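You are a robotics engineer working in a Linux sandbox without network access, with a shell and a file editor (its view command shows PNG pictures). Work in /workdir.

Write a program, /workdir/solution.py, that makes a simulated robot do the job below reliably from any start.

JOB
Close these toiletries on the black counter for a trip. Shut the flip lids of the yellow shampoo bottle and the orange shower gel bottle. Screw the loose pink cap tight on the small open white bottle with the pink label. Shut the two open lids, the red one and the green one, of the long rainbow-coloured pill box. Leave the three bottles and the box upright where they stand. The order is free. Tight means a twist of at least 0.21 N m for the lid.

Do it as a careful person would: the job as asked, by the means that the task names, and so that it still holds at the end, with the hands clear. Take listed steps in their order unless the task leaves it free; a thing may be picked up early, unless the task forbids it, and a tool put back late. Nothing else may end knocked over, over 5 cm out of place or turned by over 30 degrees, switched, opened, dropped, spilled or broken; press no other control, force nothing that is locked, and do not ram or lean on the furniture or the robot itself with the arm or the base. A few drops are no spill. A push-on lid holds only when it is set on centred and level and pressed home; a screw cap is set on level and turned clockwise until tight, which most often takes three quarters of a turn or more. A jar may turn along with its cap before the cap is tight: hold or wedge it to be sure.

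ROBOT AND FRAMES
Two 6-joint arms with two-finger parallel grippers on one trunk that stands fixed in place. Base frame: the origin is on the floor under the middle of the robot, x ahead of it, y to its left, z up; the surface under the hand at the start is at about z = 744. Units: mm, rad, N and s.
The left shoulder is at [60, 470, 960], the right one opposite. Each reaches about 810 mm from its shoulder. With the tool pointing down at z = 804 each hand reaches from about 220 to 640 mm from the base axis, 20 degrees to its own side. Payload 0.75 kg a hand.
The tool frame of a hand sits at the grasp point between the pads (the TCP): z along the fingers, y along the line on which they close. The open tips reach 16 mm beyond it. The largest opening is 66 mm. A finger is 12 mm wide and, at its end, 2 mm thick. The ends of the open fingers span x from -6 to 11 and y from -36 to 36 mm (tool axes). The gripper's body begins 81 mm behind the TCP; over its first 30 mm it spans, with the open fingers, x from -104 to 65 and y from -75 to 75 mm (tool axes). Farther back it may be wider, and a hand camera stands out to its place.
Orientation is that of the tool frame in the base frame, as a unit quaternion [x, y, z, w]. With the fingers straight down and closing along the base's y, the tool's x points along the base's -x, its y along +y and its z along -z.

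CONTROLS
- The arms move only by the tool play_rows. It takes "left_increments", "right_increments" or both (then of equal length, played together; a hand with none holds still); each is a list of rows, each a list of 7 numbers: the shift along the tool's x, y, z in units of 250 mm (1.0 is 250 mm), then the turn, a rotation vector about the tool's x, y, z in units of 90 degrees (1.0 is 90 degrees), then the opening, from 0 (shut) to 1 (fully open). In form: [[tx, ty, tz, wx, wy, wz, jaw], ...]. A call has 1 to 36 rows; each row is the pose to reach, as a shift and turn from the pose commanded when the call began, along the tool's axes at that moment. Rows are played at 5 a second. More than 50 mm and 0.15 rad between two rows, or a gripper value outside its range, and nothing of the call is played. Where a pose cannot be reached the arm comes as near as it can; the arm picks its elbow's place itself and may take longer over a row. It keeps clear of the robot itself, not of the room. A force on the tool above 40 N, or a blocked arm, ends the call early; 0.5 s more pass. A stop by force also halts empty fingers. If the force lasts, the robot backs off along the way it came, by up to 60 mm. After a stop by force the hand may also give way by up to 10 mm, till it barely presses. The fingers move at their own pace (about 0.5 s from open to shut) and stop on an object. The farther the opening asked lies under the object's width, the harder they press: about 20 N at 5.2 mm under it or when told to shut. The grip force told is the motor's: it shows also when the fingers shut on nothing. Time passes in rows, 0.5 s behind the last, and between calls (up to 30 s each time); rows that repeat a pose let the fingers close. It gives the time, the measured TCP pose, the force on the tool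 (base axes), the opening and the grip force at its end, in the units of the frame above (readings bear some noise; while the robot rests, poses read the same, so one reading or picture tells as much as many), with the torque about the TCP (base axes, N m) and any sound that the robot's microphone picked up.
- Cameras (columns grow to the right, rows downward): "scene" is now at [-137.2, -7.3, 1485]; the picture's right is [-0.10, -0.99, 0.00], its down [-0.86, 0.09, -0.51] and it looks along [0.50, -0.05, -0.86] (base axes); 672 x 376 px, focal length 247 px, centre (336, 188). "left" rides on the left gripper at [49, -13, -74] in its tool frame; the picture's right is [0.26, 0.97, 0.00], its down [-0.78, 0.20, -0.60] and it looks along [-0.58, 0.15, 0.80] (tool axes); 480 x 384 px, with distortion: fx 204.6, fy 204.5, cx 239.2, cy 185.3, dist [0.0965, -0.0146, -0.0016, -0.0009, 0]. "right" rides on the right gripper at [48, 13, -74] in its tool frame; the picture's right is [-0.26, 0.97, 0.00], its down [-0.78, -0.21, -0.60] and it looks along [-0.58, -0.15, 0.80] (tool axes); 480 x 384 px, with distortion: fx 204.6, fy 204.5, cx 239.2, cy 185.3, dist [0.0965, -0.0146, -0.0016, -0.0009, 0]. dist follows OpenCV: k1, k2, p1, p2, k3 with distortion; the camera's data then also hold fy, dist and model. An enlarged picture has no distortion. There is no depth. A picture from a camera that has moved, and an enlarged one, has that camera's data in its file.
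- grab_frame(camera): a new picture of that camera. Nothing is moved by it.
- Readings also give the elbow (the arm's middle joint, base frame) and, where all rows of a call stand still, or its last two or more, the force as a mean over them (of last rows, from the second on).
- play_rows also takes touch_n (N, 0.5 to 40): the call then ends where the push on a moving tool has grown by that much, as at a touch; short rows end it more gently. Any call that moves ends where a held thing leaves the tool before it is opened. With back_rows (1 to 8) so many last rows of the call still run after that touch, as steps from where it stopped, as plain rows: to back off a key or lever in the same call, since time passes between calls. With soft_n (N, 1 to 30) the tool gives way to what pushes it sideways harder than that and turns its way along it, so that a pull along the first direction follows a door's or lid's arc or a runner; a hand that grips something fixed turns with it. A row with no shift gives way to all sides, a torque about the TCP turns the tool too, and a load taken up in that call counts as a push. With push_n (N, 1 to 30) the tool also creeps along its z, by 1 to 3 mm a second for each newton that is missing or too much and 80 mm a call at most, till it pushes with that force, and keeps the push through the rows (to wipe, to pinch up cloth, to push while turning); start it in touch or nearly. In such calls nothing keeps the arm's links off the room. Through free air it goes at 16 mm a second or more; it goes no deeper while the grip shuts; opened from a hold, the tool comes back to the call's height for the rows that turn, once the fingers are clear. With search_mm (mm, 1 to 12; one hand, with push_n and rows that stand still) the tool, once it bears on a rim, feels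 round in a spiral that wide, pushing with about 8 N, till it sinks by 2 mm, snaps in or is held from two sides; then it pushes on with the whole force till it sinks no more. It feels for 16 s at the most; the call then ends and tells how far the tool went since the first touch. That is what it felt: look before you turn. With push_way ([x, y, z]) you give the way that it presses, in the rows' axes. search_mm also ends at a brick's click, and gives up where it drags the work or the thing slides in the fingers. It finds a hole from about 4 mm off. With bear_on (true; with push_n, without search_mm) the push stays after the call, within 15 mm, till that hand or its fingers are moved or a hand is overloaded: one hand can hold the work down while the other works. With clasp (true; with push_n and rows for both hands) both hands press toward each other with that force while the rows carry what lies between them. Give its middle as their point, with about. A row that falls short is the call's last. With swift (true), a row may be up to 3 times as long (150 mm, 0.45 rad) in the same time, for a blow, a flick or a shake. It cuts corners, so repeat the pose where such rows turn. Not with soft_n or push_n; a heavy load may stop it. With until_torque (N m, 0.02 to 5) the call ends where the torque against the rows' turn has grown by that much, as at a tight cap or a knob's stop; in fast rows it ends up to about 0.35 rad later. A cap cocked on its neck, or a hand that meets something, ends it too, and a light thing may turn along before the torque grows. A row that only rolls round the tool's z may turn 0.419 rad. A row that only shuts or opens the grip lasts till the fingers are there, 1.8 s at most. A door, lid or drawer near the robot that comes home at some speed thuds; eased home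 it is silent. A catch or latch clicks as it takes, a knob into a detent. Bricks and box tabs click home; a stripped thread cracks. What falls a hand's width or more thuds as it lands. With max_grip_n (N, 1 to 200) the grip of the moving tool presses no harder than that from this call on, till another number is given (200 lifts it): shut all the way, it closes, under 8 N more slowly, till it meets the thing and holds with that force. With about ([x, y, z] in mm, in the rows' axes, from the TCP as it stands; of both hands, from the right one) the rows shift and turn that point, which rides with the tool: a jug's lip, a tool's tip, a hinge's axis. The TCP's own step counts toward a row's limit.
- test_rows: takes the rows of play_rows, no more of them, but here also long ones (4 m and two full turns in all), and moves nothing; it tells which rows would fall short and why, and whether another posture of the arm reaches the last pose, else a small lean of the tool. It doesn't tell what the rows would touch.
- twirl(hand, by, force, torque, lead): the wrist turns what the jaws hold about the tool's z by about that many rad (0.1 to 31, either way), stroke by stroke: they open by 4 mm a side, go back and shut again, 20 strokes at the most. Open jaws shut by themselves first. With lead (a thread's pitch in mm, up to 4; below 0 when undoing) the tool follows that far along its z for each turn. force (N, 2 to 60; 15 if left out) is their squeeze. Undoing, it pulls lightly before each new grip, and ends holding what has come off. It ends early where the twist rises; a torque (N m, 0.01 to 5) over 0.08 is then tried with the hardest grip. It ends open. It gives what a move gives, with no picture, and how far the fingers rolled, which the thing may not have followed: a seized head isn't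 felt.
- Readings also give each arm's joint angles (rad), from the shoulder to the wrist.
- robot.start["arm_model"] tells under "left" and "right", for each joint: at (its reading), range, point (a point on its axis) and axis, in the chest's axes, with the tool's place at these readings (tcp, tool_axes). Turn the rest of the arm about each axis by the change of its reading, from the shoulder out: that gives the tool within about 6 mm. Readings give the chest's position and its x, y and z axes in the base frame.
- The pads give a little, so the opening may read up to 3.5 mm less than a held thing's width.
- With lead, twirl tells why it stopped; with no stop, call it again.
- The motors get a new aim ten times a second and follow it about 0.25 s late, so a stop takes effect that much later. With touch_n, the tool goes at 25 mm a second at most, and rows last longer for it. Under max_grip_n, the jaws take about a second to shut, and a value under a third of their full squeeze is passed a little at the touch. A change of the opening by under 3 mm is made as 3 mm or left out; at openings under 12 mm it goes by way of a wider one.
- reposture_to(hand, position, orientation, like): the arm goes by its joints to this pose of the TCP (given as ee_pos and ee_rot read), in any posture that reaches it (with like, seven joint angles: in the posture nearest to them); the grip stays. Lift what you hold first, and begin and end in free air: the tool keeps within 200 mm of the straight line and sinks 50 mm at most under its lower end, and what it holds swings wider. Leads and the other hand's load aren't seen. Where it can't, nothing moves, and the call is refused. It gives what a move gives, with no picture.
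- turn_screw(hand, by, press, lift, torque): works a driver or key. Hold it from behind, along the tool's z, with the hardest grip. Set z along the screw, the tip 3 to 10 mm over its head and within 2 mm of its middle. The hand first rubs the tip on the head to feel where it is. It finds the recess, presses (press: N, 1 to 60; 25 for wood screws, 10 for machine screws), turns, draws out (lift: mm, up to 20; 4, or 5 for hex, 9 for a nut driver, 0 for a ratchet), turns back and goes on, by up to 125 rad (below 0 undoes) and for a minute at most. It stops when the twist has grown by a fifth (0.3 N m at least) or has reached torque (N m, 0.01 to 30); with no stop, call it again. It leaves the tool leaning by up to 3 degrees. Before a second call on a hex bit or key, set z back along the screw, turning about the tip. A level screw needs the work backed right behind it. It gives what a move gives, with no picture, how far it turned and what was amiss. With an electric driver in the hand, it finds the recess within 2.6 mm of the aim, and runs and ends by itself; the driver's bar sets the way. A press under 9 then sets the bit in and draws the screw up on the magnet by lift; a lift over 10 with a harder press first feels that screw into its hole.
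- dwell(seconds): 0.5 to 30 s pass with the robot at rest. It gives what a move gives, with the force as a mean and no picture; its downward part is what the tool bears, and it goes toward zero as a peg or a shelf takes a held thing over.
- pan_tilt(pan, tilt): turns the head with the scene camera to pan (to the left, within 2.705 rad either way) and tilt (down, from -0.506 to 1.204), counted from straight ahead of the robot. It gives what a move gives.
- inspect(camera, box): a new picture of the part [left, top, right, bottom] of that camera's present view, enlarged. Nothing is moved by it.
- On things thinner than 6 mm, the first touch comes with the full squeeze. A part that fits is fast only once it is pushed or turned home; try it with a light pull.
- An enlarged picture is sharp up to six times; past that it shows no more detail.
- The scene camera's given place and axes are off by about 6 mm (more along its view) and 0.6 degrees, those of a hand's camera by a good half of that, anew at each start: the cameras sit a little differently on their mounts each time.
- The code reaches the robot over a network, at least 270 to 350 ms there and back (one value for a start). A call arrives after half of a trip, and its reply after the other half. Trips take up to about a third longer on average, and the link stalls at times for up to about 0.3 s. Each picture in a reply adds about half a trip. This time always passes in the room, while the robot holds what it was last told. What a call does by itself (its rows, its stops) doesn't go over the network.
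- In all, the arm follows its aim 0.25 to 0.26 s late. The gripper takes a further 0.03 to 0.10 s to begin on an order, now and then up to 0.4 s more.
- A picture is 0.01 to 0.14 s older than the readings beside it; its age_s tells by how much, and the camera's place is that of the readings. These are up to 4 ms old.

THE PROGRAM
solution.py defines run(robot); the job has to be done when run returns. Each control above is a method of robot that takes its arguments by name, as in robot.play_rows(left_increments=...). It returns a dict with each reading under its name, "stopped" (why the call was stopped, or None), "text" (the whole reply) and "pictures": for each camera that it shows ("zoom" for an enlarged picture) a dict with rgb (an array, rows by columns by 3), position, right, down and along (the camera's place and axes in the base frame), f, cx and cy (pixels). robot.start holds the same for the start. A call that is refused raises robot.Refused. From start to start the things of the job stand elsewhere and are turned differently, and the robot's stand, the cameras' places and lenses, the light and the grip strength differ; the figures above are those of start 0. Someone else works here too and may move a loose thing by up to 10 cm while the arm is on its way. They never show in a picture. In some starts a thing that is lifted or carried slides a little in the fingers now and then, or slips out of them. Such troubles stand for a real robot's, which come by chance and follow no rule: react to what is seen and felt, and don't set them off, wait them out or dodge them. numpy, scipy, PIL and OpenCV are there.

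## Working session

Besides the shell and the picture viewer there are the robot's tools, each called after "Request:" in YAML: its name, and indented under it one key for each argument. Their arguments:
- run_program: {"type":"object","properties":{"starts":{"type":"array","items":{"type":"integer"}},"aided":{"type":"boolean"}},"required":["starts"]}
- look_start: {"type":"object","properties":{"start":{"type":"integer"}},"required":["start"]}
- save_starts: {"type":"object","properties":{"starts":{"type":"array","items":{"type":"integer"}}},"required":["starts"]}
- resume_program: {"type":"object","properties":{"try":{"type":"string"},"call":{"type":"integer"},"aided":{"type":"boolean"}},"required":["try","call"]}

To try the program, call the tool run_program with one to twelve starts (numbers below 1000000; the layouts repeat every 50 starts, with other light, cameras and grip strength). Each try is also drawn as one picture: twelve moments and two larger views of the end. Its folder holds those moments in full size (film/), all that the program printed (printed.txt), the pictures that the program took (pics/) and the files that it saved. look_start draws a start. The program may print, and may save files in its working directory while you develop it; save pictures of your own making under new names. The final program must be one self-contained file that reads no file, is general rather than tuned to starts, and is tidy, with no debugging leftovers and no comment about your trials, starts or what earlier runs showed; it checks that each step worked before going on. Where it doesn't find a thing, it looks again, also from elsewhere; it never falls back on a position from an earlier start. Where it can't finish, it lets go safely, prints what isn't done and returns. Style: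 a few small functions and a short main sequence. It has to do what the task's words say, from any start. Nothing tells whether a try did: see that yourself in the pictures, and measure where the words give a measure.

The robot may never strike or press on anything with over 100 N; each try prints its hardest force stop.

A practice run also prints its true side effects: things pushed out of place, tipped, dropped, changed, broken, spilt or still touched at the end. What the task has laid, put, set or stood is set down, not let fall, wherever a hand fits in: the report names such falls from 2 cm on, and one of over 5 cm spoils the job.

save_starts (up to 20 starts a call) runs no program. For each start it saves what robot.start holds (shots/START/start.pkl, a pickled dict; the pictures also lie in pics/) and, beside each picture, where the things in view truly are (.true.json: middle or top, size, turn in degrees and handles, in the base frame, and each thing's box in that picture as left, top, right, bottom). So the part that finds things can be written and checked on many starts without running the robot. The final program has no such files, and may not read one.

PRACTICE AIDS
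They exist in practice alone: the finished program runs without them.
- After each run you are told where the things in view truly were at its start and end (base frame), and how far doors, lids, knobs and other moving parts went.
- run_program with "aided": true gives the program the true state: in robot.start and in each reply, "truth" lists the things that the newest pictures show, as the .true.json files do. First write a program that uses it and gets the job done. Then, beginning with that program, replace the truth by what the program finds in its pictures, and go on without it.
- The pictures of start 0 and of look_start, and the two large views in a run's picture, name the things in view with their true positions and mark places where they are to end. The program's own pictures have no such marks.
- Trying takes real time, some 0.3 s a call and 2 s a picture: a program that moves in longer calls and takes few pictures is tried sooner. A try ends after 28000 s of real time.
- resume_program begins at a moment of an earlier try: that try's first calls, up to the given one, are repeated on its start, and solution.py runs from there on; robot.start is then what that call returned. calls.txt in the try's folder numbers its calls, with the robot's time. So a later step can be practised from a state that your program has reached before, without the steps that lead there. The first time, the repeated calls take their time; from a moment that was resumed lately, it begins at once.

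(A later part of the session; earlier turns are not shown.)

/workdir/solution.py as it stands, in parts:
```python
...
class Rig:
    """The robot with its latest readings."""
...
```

View /workdir/tmp/m.png

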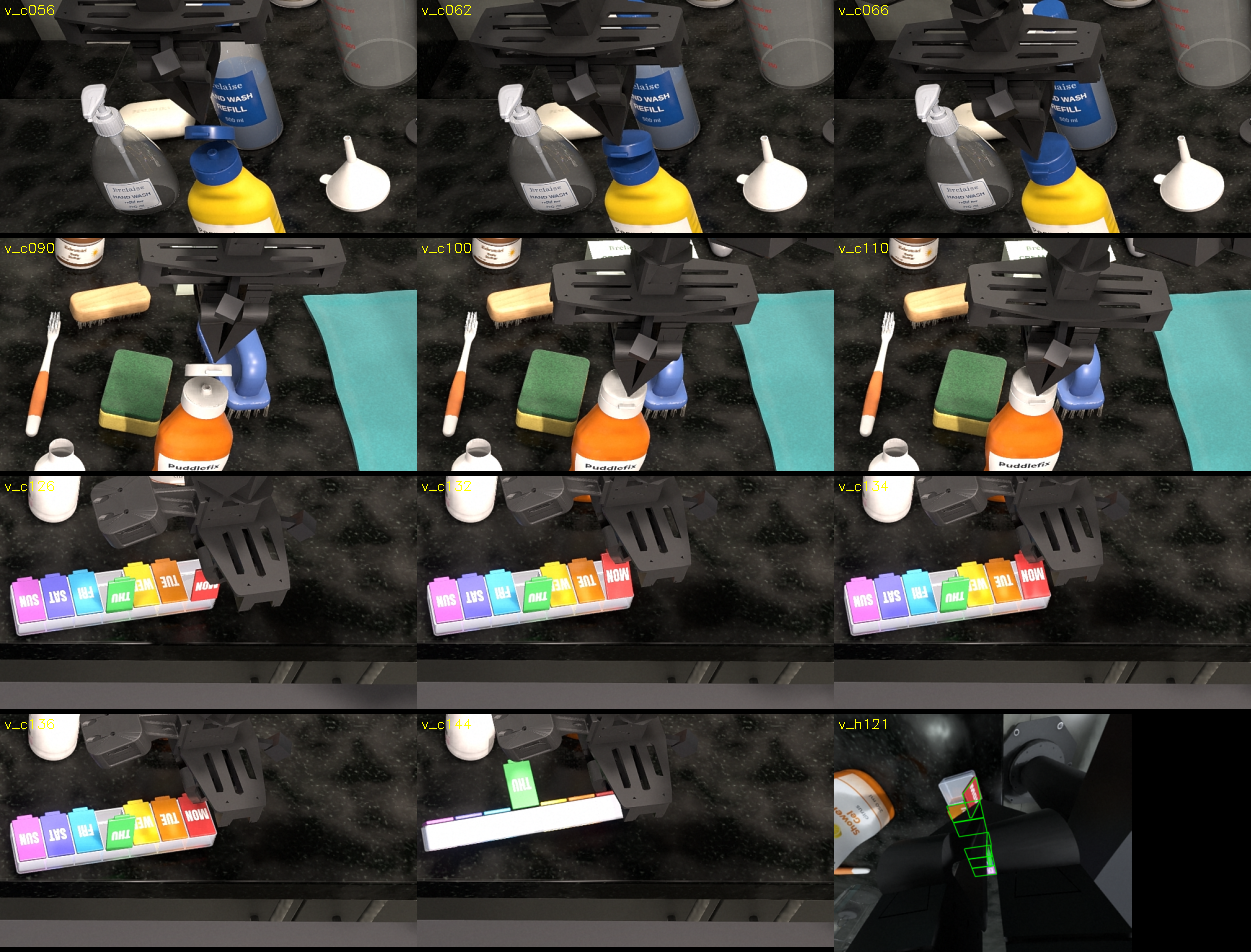

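```bash
cd /workdir && cat dev/t1.py; cat tab.py; python3 tab.py; cat > dev/t2.py <<'E'
import sys,pickle; sys.path.insert(0,'/workdir')
exec(open('/workdir/solution.py').read())
class R: pass
for k in (0,1,2,3):
    r=R(); r.start=pickle.load(open(f'/workdir/shots/{k}/start.pkl','rb'))
    rig=Rig(r)
    for a in rig.arms: print(a.shoulder,a.links,a.bend,a.sense,np.round(a.range,2).tolist())
E
python3 dev/t2.py
```

```text
exec(open('solution.py').read())
st=pickle.load(open('shots/0/start.pkl','rb'))
class R: start=st
rig=Rig(R)
for arm in rig.arms:
    print(arm.pose(PARK)[0], arm.solve(*arm.pose(),PARK)-arm.joints, arm.mount[0])
    for heading, dip, roll, x, y in ((0.0, 1.57, 0.0, 330, 300), (0.9, 1.57, 1.5, 400, 200), (0.9, 1.57, -1.5, 380, 200),
                                             (0.3, 0.8, 2.4, 450, 200), (1.7, 0.9, -2.4, 380, 60), (0.9, 1.57, 0.0, 330, 130)):
        q=arm.solve(np.array([x,-arm.sense*y,1060]),pointing(arm.sense*heading,dip,roll*arm.sense),PARK); print(q, None if q is None else (arm.camera(q)[0],arm.camera(q)[1][:,2]))
import glob
ld=lambda p: pickle.load(open(p,'rb'))
for tag,th in [('z_sh',SHAMPOO),('z_gel',GEL),('z_bot',BOTTLE),('z_pill',PILL_BOX),('z_cap',CAP)]:
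  for tg in (tag,'s0'):
    t=time.time(); s,f=find(View(ld('runs/003_start0/rec_%s.pkl'%tg)['pic']),th); print(tg,th.name,s[:2],np.degrees(s[2:]),round(f,2),round(time.time()-t,1))
import json,sys,pickle,glob
import numpy as np
for s in sorted(int(p.split('/')[1]) for p in glob.glob('shots/*')):
    T={}
    flips=[]
    for c in ['scene','left','right']:
        d=json.load(open(f'shots/{s}/pics/000_{c}.true.json'))
        for t in d['things']:
            if t['name']=='flip':
                if t['centre'] not in [f['centre'] for f in flips]: flips.append(t)
            else: T[t['name']]=t
    st=pickle.load(open(f'shots/{s}/start.pkl','rb'))
    print('==',s, 'L',st['left_ee_pos'],'R',st['right_ee_pos'],st['head pan, tilt'],st['chest position'], st['pictures']['scene']['position'], st['pictures']['scene']['f'])
    for k in sorted(T):
        t=T[k]
        print('  ',k,t['centre'],t.get('size',''),t.get('yaw',''),t.get('axis',''),t.get('pivot',''),t.get('now',''))
    for f in flips:
        if f['now']>5: print('   flip',f['centre'],f['axis'],f['pivot'],f['now'])
== 0 L [278.1, 82.6, 1078.5] R [258.3, -131.2, 1109.9] [-0.105, 1.04] [0.2, 0.1, 960.0] [-137.2   -7.3 1485. ] 247.4
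   junior shampoo bottle [450.0, 290.0, 841.0] [76.0, 44.0, 195.0] -90.0   
   junior shampoo bottle flip lid [460.0, 290.0, 958.0]   [0.0, 1.0, 0.0] [470.0, 290.0, 940.0] 50.0
   lid [340.0, 90.0, 753.0] [28.0, 28.0, 18.0] -90.0   
   pill box [297.0, -98.0, 755.0] [184.0, 42.0, 22.0] 99.0   
   polish remover bottle [408.0, -47.0, 810.0] [48.0, 48.0, 133.0] 97.0   
   shower gel bottle [430.0, -170.0, 832.0] [68.0, 42.0, 175.0] -90.0   
   shower gel bottle flip lid [440.0, -170.0, 938.0]   [0.0, 1.0, 0.0] [450.0, -170.0, 921.0] 50.0
   tumbler [590.0, 60.0, 790.0] [80.0, 78.0, 92.0] -90.0   
   flip [292.0, -178.0, 789.0] [0.16, -0.99, 0.0] [289.0, -178.0, 767.0] 80.0
   flip [279.0, -101.0, 789.0] [0.16, -0.99, 0.0] [276.0, -101.0, 767.0] 80.0
== 1 L [313.4, 165.8, 1109.5] R [270.3, -104.7, 1100.7] [0.244, 0.859] [-0.0, 0.0, 959.9] [-127.8   19.7 1498.8] 302.8
   junior shampoo bottle [450.0, 240.0, 841.0] [76.0, 44.0, 195.0] -90.0   
   junior shampoo bottle flip lid [460.0, 240.0, 958.0]   [0.0, 1.0, 0.0] [471.0, 240.0, 940.0] 50.0
   lid [340.0, 40.0, 753.0] [28.0, 28.0, 18.0] -90.0   
   pill box [327.0, -61.0, 755.0] [184.0, 42.0, 22.0] -143.0   
   polish remover bottle [491.0, 8.0, 810.0] [48.0, 48.0, 133.0] 117.0   
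   shower gel bottle [430.0, -220.0, 832.0] [68.0, 42.0, 175.0] -90.0   
   shower gel bottle flip lid [440.0, -220.0, 938.0]   [0.0, 1.0, 0.0] [449.0, -220.0, 921.0] 50.0
   spare pump [580.0, 400.0, 813.0] [29.0, 29.0, 124.0] -82.0   
   spare pump head [572.0, 399.0, 895.0]   [0.0, 0.0, -1.0]  -0.0
   flip [400.0, -29.0, 789.0] [0.8, 0.6, 0.0] [402.0, -31.0, 767.0] 80.0
   flip [338.0, -75.0, 789.0] [0.8, 0.6, 0.0] [340.0, -78.0, 767.0] 80.0
== 2 L [267.1, 114.1, 1114.8] R [269.9, -107.1, 1079.2] [-0.108, 0.749] [0.0, 0.0, 960.1] [-120.3   -9.4 1508.1] 262.3
   junior shampoo bottle [400.0, 290.0, 841.0] [76.0, 44.0, 195.0] -90.0   
   junior shampoo bottle flip lid [410.0, 290.0, 958.0]   [0.0, 1.0, 0.0] [420.0, 290.0, 940.0] 50.0
   lid [290.0, 90.0, 753.0] [28.0, 28.0, 18.0] -90.0   
   pill box [334.0, -48.0, 755.0] [184.0, 42.0, 22.0] -29.0   
   polish remover bottle [408.0, 74.0, 810.0] [48.0, 48.0, 133.0] 125.0   
   shower gel bottle [380.0, -170.0, 832.0] [68.0, 42.0, 175.0] -90.0   
   shower gel bottle flip lid [390.0, -170.0, 938.0]   [0.0, 1.0, 0.0] [400.0, -170.0, 921.0] 50.0
   sponge [530.0, -140.0, 760.0]     
   tumbler [540.0, 60.0, 790.0] [80.0, 78.0, 92.0] -90.0   
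   flip [274.0, 5.0, 789.0] [-0.88, 0.48, 0.0] [276.0, 8.0, 767.0] 80.0
   flip [343.0, -32.0, 789.0] [-0.88, 0.48, 0.0] [344.0, -30.0, 767.0] 80.0
== 3 L [314.6, 731.2, 1067.4] R [280.3, -74.6, 1078.8] [-0.044, 0.812] [0.1, -0.0, 960.0] [-123.    -3.6 1502.6] 248.8
   junior shampoo bottle flip lid [460.0, 290.0, 958.0]   [0.0, 1.0, 0.0] [471.0, 290.0, 940.0] 50.0
   lid [340.0, 90.0, 753.0] [28.0, 28.0, 18.0] -90.0   
   pill box [313.0, -123.0, 755.0] [184.0, 42.0, 22.0] -65.0   
   polish remover bottle [480.0, 189.0, 810.0] [48.0, 48.0, 133.0] 130.0   
   shower gel bottle [430.0, -170.0, 832.0] [68.0, 42.0, 175.0] -90.0   
   shower gel bottle flip lid [440.0, -170.0, 938.0]   [0.0, 1.0, 0.0] [449.0, -170.0, 921.0] 50.0
   soap pump head [554.0, 939.0, 755.0]   [0.32, 0.95, 0.0]  -0.0
   spare pump [580.0, 450.0, 813.0] [29.0, 29.0, 124.0] -82.0   
   spare pump head [572.0, 449.0, 895.0]   [0.0, 0.0, -1.0]  -0.0
   flip [297.0, -45.0, 789.0] [-0.42, 0.91, 0.0] [300.0, -43.0, 767.0] 80.0
   flip [329.0, -116.0, 789.0] [-0.42, 0.91, 0.0] [332.0, -114.0, 767.0] 80.0
== 4 L [361.7, 674.5, 1066.4] R [316.9, -158.3, 1079.5] [-0.082, 0.915] [-0.0, -0.3, 959.9] [-128.9   -6.4 1494.3] 296.9
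   junior shampoo bottle flip lid [510.0, 240.0, 958.0]   [0.0, 1.0, 0.0] [520.0, 240.0, 940.0] 50.0
   lid [390.0, 40.0, 753.0] [28.0, 28.0, 18.0] -90.0   
   pill box [383.0, -197.0, 755.0] [184.0, 42.0, 22.0] -83.0   
   polish remover bottle [496.0, -65.0, 810.0] [48.0, 48.0, 133.0] -94.0   
   shower gel bottle [480.0, -220.0, 832.0] [68.0, 42.0, 175.0] -90.0   
   shower gel bottle flip lid [490.0, -220.0, 938.0]   [0.0, 1.0, 0.0] [500.0, -220.0, 921.0] 50.0
   spare pump [630.0, 400.0, 813.0] [29.0, 29.0, 124.0] -82.0   
   spare pump head [622.0, 399.0, 895.0]   [0.0, 0.0, -1.0]  -0.0
   sponge [630.0, -190.0, 760.0]     
   flip [392.0, -117.0, 789.0] [-0.12, 0.99, 0.0] [395.0, -117.0, 767.0] 80.0
   flip [401.0, -195.0, 789.0] [-0.12, 0.99, 0.0] [404.0, -195.0, 767.0] 80.0
== 5 L [348.6, 692.6, 1067.1] R [307.3, -176.4, 1122.2] [0.29, 0.958] [0.1, -0.1, 960.0] [-134.6   21.7 1491. ] 296.5
   junior shampoo bottle flip lid [510.0, 290.0, 958.0]   [0.0, 1.0, 0.0] [520.0, 290.0, 940.0] 50.0
   pill box [364.0, -156.0, 755.0] [184.0, 42.0, 22.0] 52.0   
   polish remover bottle [469.0, 64.0, 810.0] [48.0, 48.0, 133.0] 177.0   
   shower gel bottle [480.0, -170.0, 832.0] [68.0, 42.0, 175.0] -90.0   
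   shower gel bottle flip lid [490.0, -170.0, 938.0]   [0.0, 1.0, 0.0] [500.0, -170.0, 921.0] 50.0
   spare pump [630.0, 450.0, 813.0] [29.0, 29.0, 124.0] -82.0   
   spare pump head [622.0, 449.0, 895.0]   [0.0, 0.0, -1.0]  -0.0
   flip [302.0, -207.0, 789.0] [-0.61, -0.79, 0.0] [300.0, -205.0, 767.0] 80.0
   flip [350.0, -145.0, 789.0] [-0.61, -0.79, 0.0] [347.0, -143.0, 767.0] 80.0
== 6 L [286.5, 44.5, 1078.3] R [311.4, -168.6, 1079.3] [-0.255, 0.935] [0.0, -0.1, 960.1] [-132.5  -19.5 1492.8] 265.8
   junior shampoo bottle [450.0, 240.0, 841.0] [76.0, 44.0, 195.0] -90.0   
   junior shampoo bottle flip lid [460.0, 240.0, 958.0]   [0.0, 1.0, 0.0] [470.0, 240.0, 940.0] 50.0
   lid [340.0, 40.0, 753.0] [28.0, 28.0, 18.0] -90.0   
   pill box [314.0, -208.0, 755.0] [184.0, 42.0, 22.0] -126.0   
   polish remover bottle [513.0, 23.0, 810.0] [48.0, 48.0, 133.0] 93.0   
   shower gel bottle [430.0, -220.0, 832.0] [68.0, 42.0, 175.0] -90.0   
   shower gel bottle flip lid [440.0, -220.0, 938.0]   [0.0, 1.0, 0.0] [450.0, -220.0, 921.0] 50.0
   sponge [580.0, -190.0, 760.0]     
   tumbler [590.0, 10.0, 790.0] [80.0, 78.0, 92.0] -90.0   
   flip [374.0, -155.0, 789.0] [0.59, 0.81, 0.0] [377.0, -157.0, 767.0] 80.0
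   flip [328.0, -219.0, 789.0] [0.59, 0.81, 0.0] [331.0, -220.0, 767.0] 80.0
== 7 L [325.6, 719.9, 1068.2] R [315.5, -161.5, 1079.6] [0.086, 0.824] [-0.1, -0.1, 960.0] [-123.8    7.1 1501.7] 305.5
   junior shampoo bottle flip lid [510.0, 340.0, 958.0]   [0.0, 1.0, 0.0] [520.0, 340.0, 940.0] 50.0
   pill box [397.0, -117.0, 755.0] [184.0, 42.0, 22.0] 108.0   
   polish remover bottle [423.0, 77.0, 810.0] [48.0, 48.0, 133.0] 3.0   
   shower gel bottle [480.0, -120.0, 832.0] [68.0, 42.0, 175.0] -90.0   
   shower gel bottle flip lid [490.0, -120.0, 938.0]   [0.0, 1.0, 0.0] [500.0, -120.0, 921.0] 50.0
   spare pump [630.0, 500.0, 813.0] [29.0, 29.0, 124.0] -82.0   
   spare pump head [622.0, 499.0, 895.0]   [0.0, 0.0, -1.0]  -0.0
   flip [404.0, -197.0, 789.0] [0.31, -0.95, 0.0] [401.0, -198.0, 767.0] 80.0
   flip [380.0, -123.0, 789.0] [0.31, -0.95, 0.0] [377.0, -123.0, 767.0] 80.0
== 8 L [274.3, 94.5, 1079.3] R [384.3, -280.0, 1079.6] [-0.075, 0.85] [0.0, 0.0, 959.9] [-125.2   -6.1 1499.5] 258.1
   junior shampoo bottle [400.0, 290.0, 841.0] [76.0, 44.0, 195.0] -90.0   
   junior shampoo bottle flip lid [410.0, 290.0, 958.0]   [0.0, 1.0, 0.0] [421.0, 290.0, 940.0] 50.0
   lid [290.0, 90.0, 753.0] [28.0, 28.0, 18.0] -90.0   
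   pill box [296.0, -156.0, 755.0] [184.0, 42.0, 22.0] 74.0   
   polish remover bottle [262.0, 23.0, 810.0] [48.0, 48.0, 133.0] -42.0   
   scrubbing brush [577.0, -250.0, 786.0] [163.0, 63.0, 84.0] 5.0   
   shower gel bottle [380.0, -170.0, 832.0] [68.0, 42.0, 175.0] -90.0   
   shower gel bottle flip lid [390.0, -170.0, 938.0]   [0.0, 1.0, 0.0] [399.0, -170.0, 921.0] 50.0
   sponge [530.0, -140.0, 760.0]     
   flip [257.0, -226.0, 789.0] [-0.28, -0.96, 0.0] [254.0, -225.0, 767.0] 80.0
   flip [279.0, -151.0, 789.0] [-0.28, -0.96, 0.0] [276.0, -150.0, 767.0] 80.0
== 9 L [274.8, 94.1, 1079.6] R [312.9, -166.8, 1105.7] [-0.079, 0.791] [-0.1, -0.1, 959.9] [-122.    -6.7 1504.5] 308.4
   junior shampoo bottle [450.0, 290.0, 841.0] [76.0, 44.0, 195.0] -90.0   
   junior shampoo bottle flip lid [460.0, 290.0, 958.0]   [0.0, 1.0, 0.0] [470.0, 290.0, 940.0] 50.0
   lid [340.0, 90.0, 753.0] [28.0, 28.0, 18.0] -90.0   
   pill box [352.0, -141.0, 755.0] [184.0, 42.0, 22.0] 82.0   
   polish remover bottle [496.0, 69.0, 810.0] [48.0, 48.0, 133.0] -105.0   
   shower gel bottle [430.0, -170.0, 832.0] [68.0, 42.0, 175.0] -90.0   
   shower gel bottle flip lid [440.0, -170.0, 938.0]   [0.0, 1.0, 0.0] [450.0, -170.0, 921.0] 50.0
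   sponge [580.0, -140.0, 760.0]     
   tumbler [590.0, 60.0, 790.0] [80.0, 78.0, 92.0] -90.0   
   flip [323.0, -216.0, 789.0] [-0.14, -0.99, 0.0] [320.0, -215.0, 767.0] 80.0
   flip [334.0, -138.0, 789.0] [-0.14, -0.99, 0.0] [331.0, -138.0, 767.0] 80.0
== 10 L [282.5, 756.8, 1075.3] R [286.6, -45.6, 1077.2] [0.138, 1.031] [0.1, -0.0, 960.1] [-137.     9.8 1485.6] 251.0
   junior shampoo bottle flip lid [460.0, 340.0, 958.0]   [0.0, 1.0, 0.0] [471.0, 340.0, 940.0] 50.0
   lid [340.0, 140.0, 753.0] [28.0, 28.0, 18.0] -90.0   
   pill box [333.0, -67.0, 755.0] [184.0, 42.0, 22.0] -120.0   
   polish remover bottle [509.0, 180.0, 810.0] [48.0, 48.0, 133.0] 83.0   
   shower gel bottle [430.0, -120.0, 832.0] [68.0, 42.0, 175.0] -90.0   
   shower gel bottle flip lid [440.0, -120.0, 938.0]   [0.0, 1.0, 0.0] [449.0, -120.0, 921.0] 50.0
   spare pump head [572.0, 499.0, 895.0]   [0.0, 0.0, -1.0]  -0.0
   sponge [580.0, -90.0, 760.0]     
   flip [387.0, -8.0, 789.0] [0.49, 0.87, 0.0] [390.0, -10.0, 767.0] 80.0
   flip [349.0, -76.0, 789.0] [0.49, 0.87, 0.0] [351.0, -77.0, 767.0] 80.0
== 11 L [266.0, 114.5, 1102.9] R [275.4, -90.5, 1078.9] [-0.017, 0.798] [-0.0, -0.0, 959.9] [-1.2220e+02 -1.4000e+00  1.5039e+03] 306.4
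   junior shampoo bottle [450.0, 290.0, 841.0] [76.0, 44.0, 195.0] -90.0   
   junior shampoo bottle flip lid [460.0, 290.0, 958.0]   [0.0, 1.0, 0.0] [471.0, 290.0, 940.0] 50.0
   lid [340.0, 90.0, 753.0] [28.0, 28.0, 18.0] -90.0   
   pill box [350.0, -30.0, 755.0] [184.0, 42.0, 22.0] -29.0   
   polish remover bottle [481.0, 49.0, 810.0] [48.0, 48.0, 133.0] 88.0   
   shower gel bottle [430.0, -170.0, 832.0] [68.0, 42.0, 175.0] -90.0   
   shower gel bottle flip lid [440.0, -170.0, 938.0]   [0.0, 1.0, 0.0] [449.0, -170.0, 921.0] 50.0
   sponge [580.0, -140.0, 760.0]     
   flip [291.0, 24.0, 789.0] [-0.87, 0.49, 0.0] [292.0, 27.0, 767.0] 80.0
   flip [359.0, -14.0, 789.0] [-0.87, 0.49, 0.0] [360.0, -12.0, 767.0] 80.0
== 12 L [321.7, 723.9, 1067.3] R [266.4, -114.7, 1079.0] [0.187, 0.759] [-0.0, -0.0, 960.0] [-121.7   16.  1507.2] 309.6
   junior shampoo bottle flip lid [460.0, 290.0, 958.0]   [0.0, 1.0, 0.0] [471.0, 290.0, 940.0] 50.0
   lid [340.0, 90.0, 753.0] [28.0, 28.0, 18.0] -90.0   
   pill box [328.0, -87.0, 755.0] [184.0, 42.0, 22.0] -94.0   
   polish remover bottle [475.0, -17.0, 810.0] [48.0, 48.0, 133.0] -137.0   
   shower gel bottle [430.0, -170.0, 832.0] [68.0, 42.0, 175.0] -90.0   
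   shower gel bottle flip lid [440.0, -170.0, 938.0]   [0.0, 1.0, 0.0] [449.0, -170.0, 921.0] 50.0
   soap pump head [554.0, 939.0, 755.0]   [0.32, 0.95, 0.0]  -0.0
   spare pump [580.0, 450.0, 813.0] [29.0, 29.0, 124.0] -82.0   
   spare pump head [572.0, 449.0, 895.0]   [0.0, 0.0, -1.0]  -0.0
   flip [352.0, -11.0, 789.0] [0.08, 1.0, 0.0] [355.0, -11.0, 767.0] 80.0
   flip [346.0, -88.0, 789.0] [0.08, 1.0, 0.0] [349.0, -89.0, 767.0] 80.0
== 13 L [326.2, 719.5, 1065.5] R [262.4, -124.6, 1079.7] [-0.044, 1.019] [0.0, 0.0, 960.1] [-135.5   -3.  1486.5] 263.5
   junior shampoo bottle flip lid [460.0, 290.0, 958.0]   [0.0, 1.0, 0.0] [471.0, 290.0, 940.0] 50.0
   lid [340.0, 90.0, 753.0] [28.0, 28.0, 18.0] -90.0   
   pill box [318.0, -95.0, 755.0] [184.0, 42.0, 22.0] -120.0   
   polish remover bottle [446.0, -43.0, 810.0] [48.0, 48.0, 133.0] -10.0   
   shower gel bottle [430.0, -170.0, 832.0] [68.0, 42.0, 175.0] -90.0   
   shower gel bottle flip lid [440.0, -170.0, 938.0]   [0.0, 1.0, 0.0] [449.0, -170.0, 921.0] 50.0
   soap pump head [554.0, 939.0, 755.0]   [0.32, 0.95, 0.0]  -0.0
   spare pump [580.0, 450.0, 813.0] [29.0, 29.0, 124.0] -82.0   
   spare pump head [572.0, 449.0, 895.0]   [0.0, 0.0, -1.0]  -0.0
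   flip [372.0, -36.0, 789.0] [0.5, 0.87, 0.0] [375.0, -38.0, 767.0] 80.0
   flip [334.0, -104.0, 789.0] [0.5, 0.87, 0.0] [336.0, -105.0, 767.0] 80.0
== 14 L [334.1, 710.6, 1065.6] R [266.3, -115.5, 1079.4] [-0.094, 0.796] [0.1, 0.1, 960.0] [-122.5   -8.  1504. ] 256.0
   junior shampoo bottle flip lid [460.0, 290.0, 958.0]   [0.0, 1.0, 0.0] [470.0, 290.0, 940.0] 50.0
   lid [340.0, 90.0, 753.0] [28.0, 28.0, 18.0] -90.0   
   pill box [272.0, -44.0, 755.0] [184.0, 42.0, 22.0] 89.0   
   polish remover bottle [406.0, -55.0, 810.0] [48.0, 48.0, 133.0] 116.0   
   shower gel bottle [430.0, -170.0, 832.0] [68.0, 42.0, 175.0] -90.0   
   shower gel bottle flip lid [440.0, -170.0, 938.0]   [0.0, 1.0, 0.0] [450.0, -170.0, 921.0] 50.0
   soap pump head [554.0, 940.0, 755.0]   [0.32, 0.95, 0.0]  -0.0
   spare pump [580.0, 450.0, 813.0] [29.0, 29.0, 124.0] -82.0   
   spare pump head [572.0, 449.0, 895.0]   [0.0, 0.0, -1.0]  -0.0
   flip [253.0, -122.0, 789.0] [-0.01, -1.0, 0.0] [250.0, -122.0, 767.0] 80.0
   flip [254.0, -44.0, 789.0] [-0.01, -1.0, 0.0] [251.0, -44.0, 767.0] 80.0
== 15 L [268.9, 109.3, 1079.0] R [264.8, -118.7, 1079.3] [-0.052, 0.838] [-0.1, -0.1, 959.9] [-124.4   -4.3 1500.5] 285.9
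   junior shampoo bottle [400.0, 290.0, 841.0] [76.0, 44.0, 195.0] -90.0   
   junior shampoo bottle flip lid [410.0, 290.0, 958.0]   [0.0, 1.0, 0.0] [421.0, 290.0, 940.0] 50.0
   lid [290.0, 90.0, 753.0] [28.0, 28.0, 18.0] -90.0   
   pill box [267.0, -205.0, 755.0] [184.0, 42.0, 22.0] -78.0   
   polish remover bottle [448.0, 57.0, 810.0] [48.0, 48.0, 133.0] 81.0   
   shower gel bottle [380.0, -170.0, 832.0] [68.0, 42.0, 175.0] -90.0   
   shower gel bottle flip lid [390.0, -170.0, 938.0]   [0.0, 1.0, 0.0] [399.0, -170.0, 921.0] 50.0
   sponge [530.0, -140.0, 760.0]     
   tumbler [540.0, 60.0, 790.0] [80.0, 78.0, 92.0] -90.0   
   flip [268.0, -125.0, 789.0] [-0.21, 0.98, 0.0] [271.0, -124.0, 767.0] 80.0
   flip [284.0, -201.0, 789.0] [-0.21, 0.98, 0.0] [287.0, -201.0, 767.0] 80.0
== 16 L [274.5, 94.9, 1078.4] R [316.7, -159.8, 1079.1] [0.157, 0.836] [-0.0, 0.0, 959.9] [-125.2   13.  1500.6] 265.7
   junior shampoo bottle [400.0, 290.0, 841.0] [76.0, 44.0, 195.0] -90.0   
   junior shampoo bottle flip lid [410.0, 290.0, 958.0]   [0.0, 1.0, 0.0] [420.0, 290.0, 940.0] 50.0
   lid [290.0, 90.0, 753.0] [28.0, 28.0, 18.0] -90.0   
   pill box [271.0, -153.0, 755.0] [184.0, 42.0, 22.0] 80.0   
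   polish remover bottle [381.0, 71.0, 810.0] [48.0, 48.0, 133.0] -174.0   
   scrubbing brush [577.0, -250.0, 786.0] [163.0, 63.0, 84.0] 5.0   
   shower gel bottle [380.0, -170.0, 832.0] [68.0, 42.0, 175.0] -90.0   
   shower gel bottle flip lid [390.0, -170.0, 938.0]   [0.0, 1.0, 0.0] [400.0, -170.0, 921.0] 50.0
   sponge [530.0, -140.0, 760.0]     
   flip [240.0, -227.0, 789.0] [-0.18, -0.98, 0.0] [237.0, -226.0, 767.0] 80.0
   flip [253.0, -150.0, 789.0] [-0.18, -0.98, 0.0] [250.0, -149.0, 767.0] 80.0
== 17 L [281.8, 70.1, 1078.2] R [330.7, -255.5, 1079.8] [-0.122, 1.044] [0.1, 0.1, 960.0] [-137.7   -8.5 1484.8] 237.6
   junior shampoo bottle [450.0, 290.0, 841.0] [76.0, 44.0, 195.0] -90.0   
   junior shampoo bottle flip lid [460.0, 290.0, 958.0]   [0.0, 1.0, 0.0] [470.0, 290.0, 940.0] 50.0
   lid [340.0, 90.0, 753.0] [28.0, 28.0, 18.0] -90.0   
   pill box [311.0, -171.0, 755.0] [184.0, 42.0, 22.0] 45.0   
   polish remover bottle [450.0, -75.0, 810.0] [48.0, 48.0, 133.0] 167.0   
   scrubbing brush [627.0, -250.0, 786.0] [163.0, 63.0, 84.0] 5.0   
   shower gel bottle [430.0, -170.0, 832.0] [68.0, 42.0, 175.0] -90.0   
   shower gel bottle flip lid [440.0, -170.0, 938.0]   [0.0, 1.0, 0.0] [450.0, -170.0, 921.0] 50.0
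   sponge [580.0, -140.0, 760.0]     
   flip [243.0, -214.0, 789.0] [-0.7, -0.71, 0.0] [241.0, -212.0, 767.0] 80.0
   flip [298.0, -158.0, 789.0] [-0.7, -0.71, 0.0] [296.0, -156.0, 767.0] 80.0
== 18 L [348.9, 692.2, 1064.7] R [304.1, -182.1, 1080.3] [-0.065, 0.808] [-0.1, 0.0, 960.0] [-122.8   -5.4 1503. ] 308.0
   junior shampoo bottle flip lid [510.0, 240.0, 958.0]   [0.0, 1.0, 0.0] [521.0, 240.0, 940.0] 50.0
   lid [390.0, 40.0, 753.0] [28.0, 28.0, 18.0] -90.0   
   pill box [337.0, -184.0, 755.0] [184.0, 42.0, 22.0] -100.0   
   polish remover bottle [485.0, 96.0, 810.0] [48.0, 48.0, 133.0] 79.0   
   shower gel bottle [480.0, -220.0, 832.0] [68.0, 42.0, 175.0] -90.0   
   shower gel bottle flip lid [490.0, -220.0, 938.0]   [0.0, 1.0, 0.0] [499.0, -220.0, 921.0] 50.0
   soap pump head [604.0, 889.0, 755.0]   [0.32, 0.95, 0.0]  -0.0
   spare pump head [622.0, 399.0, 895.0]   [0.0, 0.0, -1.0]  -0.0
   flip [369.0, -111.0, 789.0] [0.18, 0.98, 0.0] [372.0, -111.0, 767.0] 80.0
   flip [355.0, -187.0, 789.0] [0.18, 0.98, 0.0] [358.0, -188.0, 767.0] 80.0
== 19 L [287.9, 37.0, 1078.0] R [384.4, -342.0, 1080.2] [0.211, 0.801] [0.1, 0.2, 960.0] [-124.3   17.8 1503.6] 258.9
   junior shampoo bottle [400.0, 240.0, 841.0] [76.0, 44.0, 195.0] -90.0   
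   junior shampoo bottle flip lid [410.0, 240.0, 958.0]   [0.0, 1.0, 0.0] [420.0, 240.0, 940.0] 50.0
   lid [290.0, 40.0, 753.0] [28.0, 28.0, 18.0] -90.0   
   pill box [246.0, -237.0, 755.0] [184.0, 42.0, 22.0] 96.0   
   polish remover bottle [431.0, 109.0, 810.0] [48.0, 48.0, 133.0] -124.0   
   scrubbing brush [577.0, -300.0, 786.0] [163.0, 63.0, 84.0] 5.0   
   shower gel bottle [380.0, -220.0, 832.0] [68.0, 42.0, 175.0] -90.0   
   shower gel bottle flip lid [390.0, -220.0, 938.0]   [0.0, 1.0, 0.0] [400.0, -220.0, 921.0] 50.0
   sponge [530.0, -190.0, 760.0]     
   flip [236.0, -316.0, 789.0] [0.1, -0.99, 0.0] [233.0, -317.0, 767.0] 80.0
   flip [228.0, -239.0, 789.0] [0.1, -0.99, 0.0] [225.0, -239.0, 767.0] 80.0
[ 60.2 470.1 960. ] [305.8 300.  199.7] 0.19607573824103608 -1.0 [[-3.05, 3.05], [-1.82, 1.22], [0.03, 3.11], [-3.05, 3.05], [-1.83, 2.2], [-3.05, 3.05]]
[  60.2 -469.9  960. ] [305.9 300.  199.7] 0.1960805135086042 1.0 [[-3.05, 3.05], [-1.82, 1.22], [0.03, 3.11], [-3.05, 3.05], [-1.83, 2.2], [-3.05, 3.05]]
[ 60.  470.  959.9] [305.8 300.1 199.8] 0.19586906551419275 -1.0 [[-3.05, 3.05], [-1.82, 1.22], [0.03, 3.11], [-3.05, 3.05], [-1.83, 2.2], [-3.05, 3.05]]
[  60.  -470.   959.9] [305.8 300.1 199.7] 0.19587801772505092 1.0 [[-3.05, 3.05], [-1.82, 1.22], [0.03, 3.11], [-3.05, 3.05], [-1.83, 2.2], [-3.05, 3.05]]
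[ 60.  470.  960.1] [305.9 300.  199.7] 0.19598350233044534 -1.0 [[-3.05, 3.05], [-1.82, 1.22], [0.03, 3.11], [-3.05, 3.05], [-1.83, 2.2], [-3.05, 3.05]]
[  60.  -470.   960.1] [305.9 300.1 199.7] 0.1958520338711475 1.0 [[-3.05, 3.05], [-1.82, 1.22], [0.03, 3.11], [-3.05, 3.05], [-1.83, 2.2], [-3.05, 3.05]]
[ 60.1 470.  960. ] [305.9 300.  199.7] 0.19601124373745304 -1.0 [[-3.05, 3.05], [-1.82, 1.22], [0.03, 3.11], [-3.05, 3.05], [-1.83, 2.2], [-3.05, 3.05]]
[  60.1 -470.   960. ] [305.8 300.1 199.7] 0.1959747533273395 1.0 [[-3.05, 3.05], [-1.82, 1.22], [0.03, 3.11], [-3.05, 3.05], [-1.83, 2.2], [-3.05, 3.05]]
```

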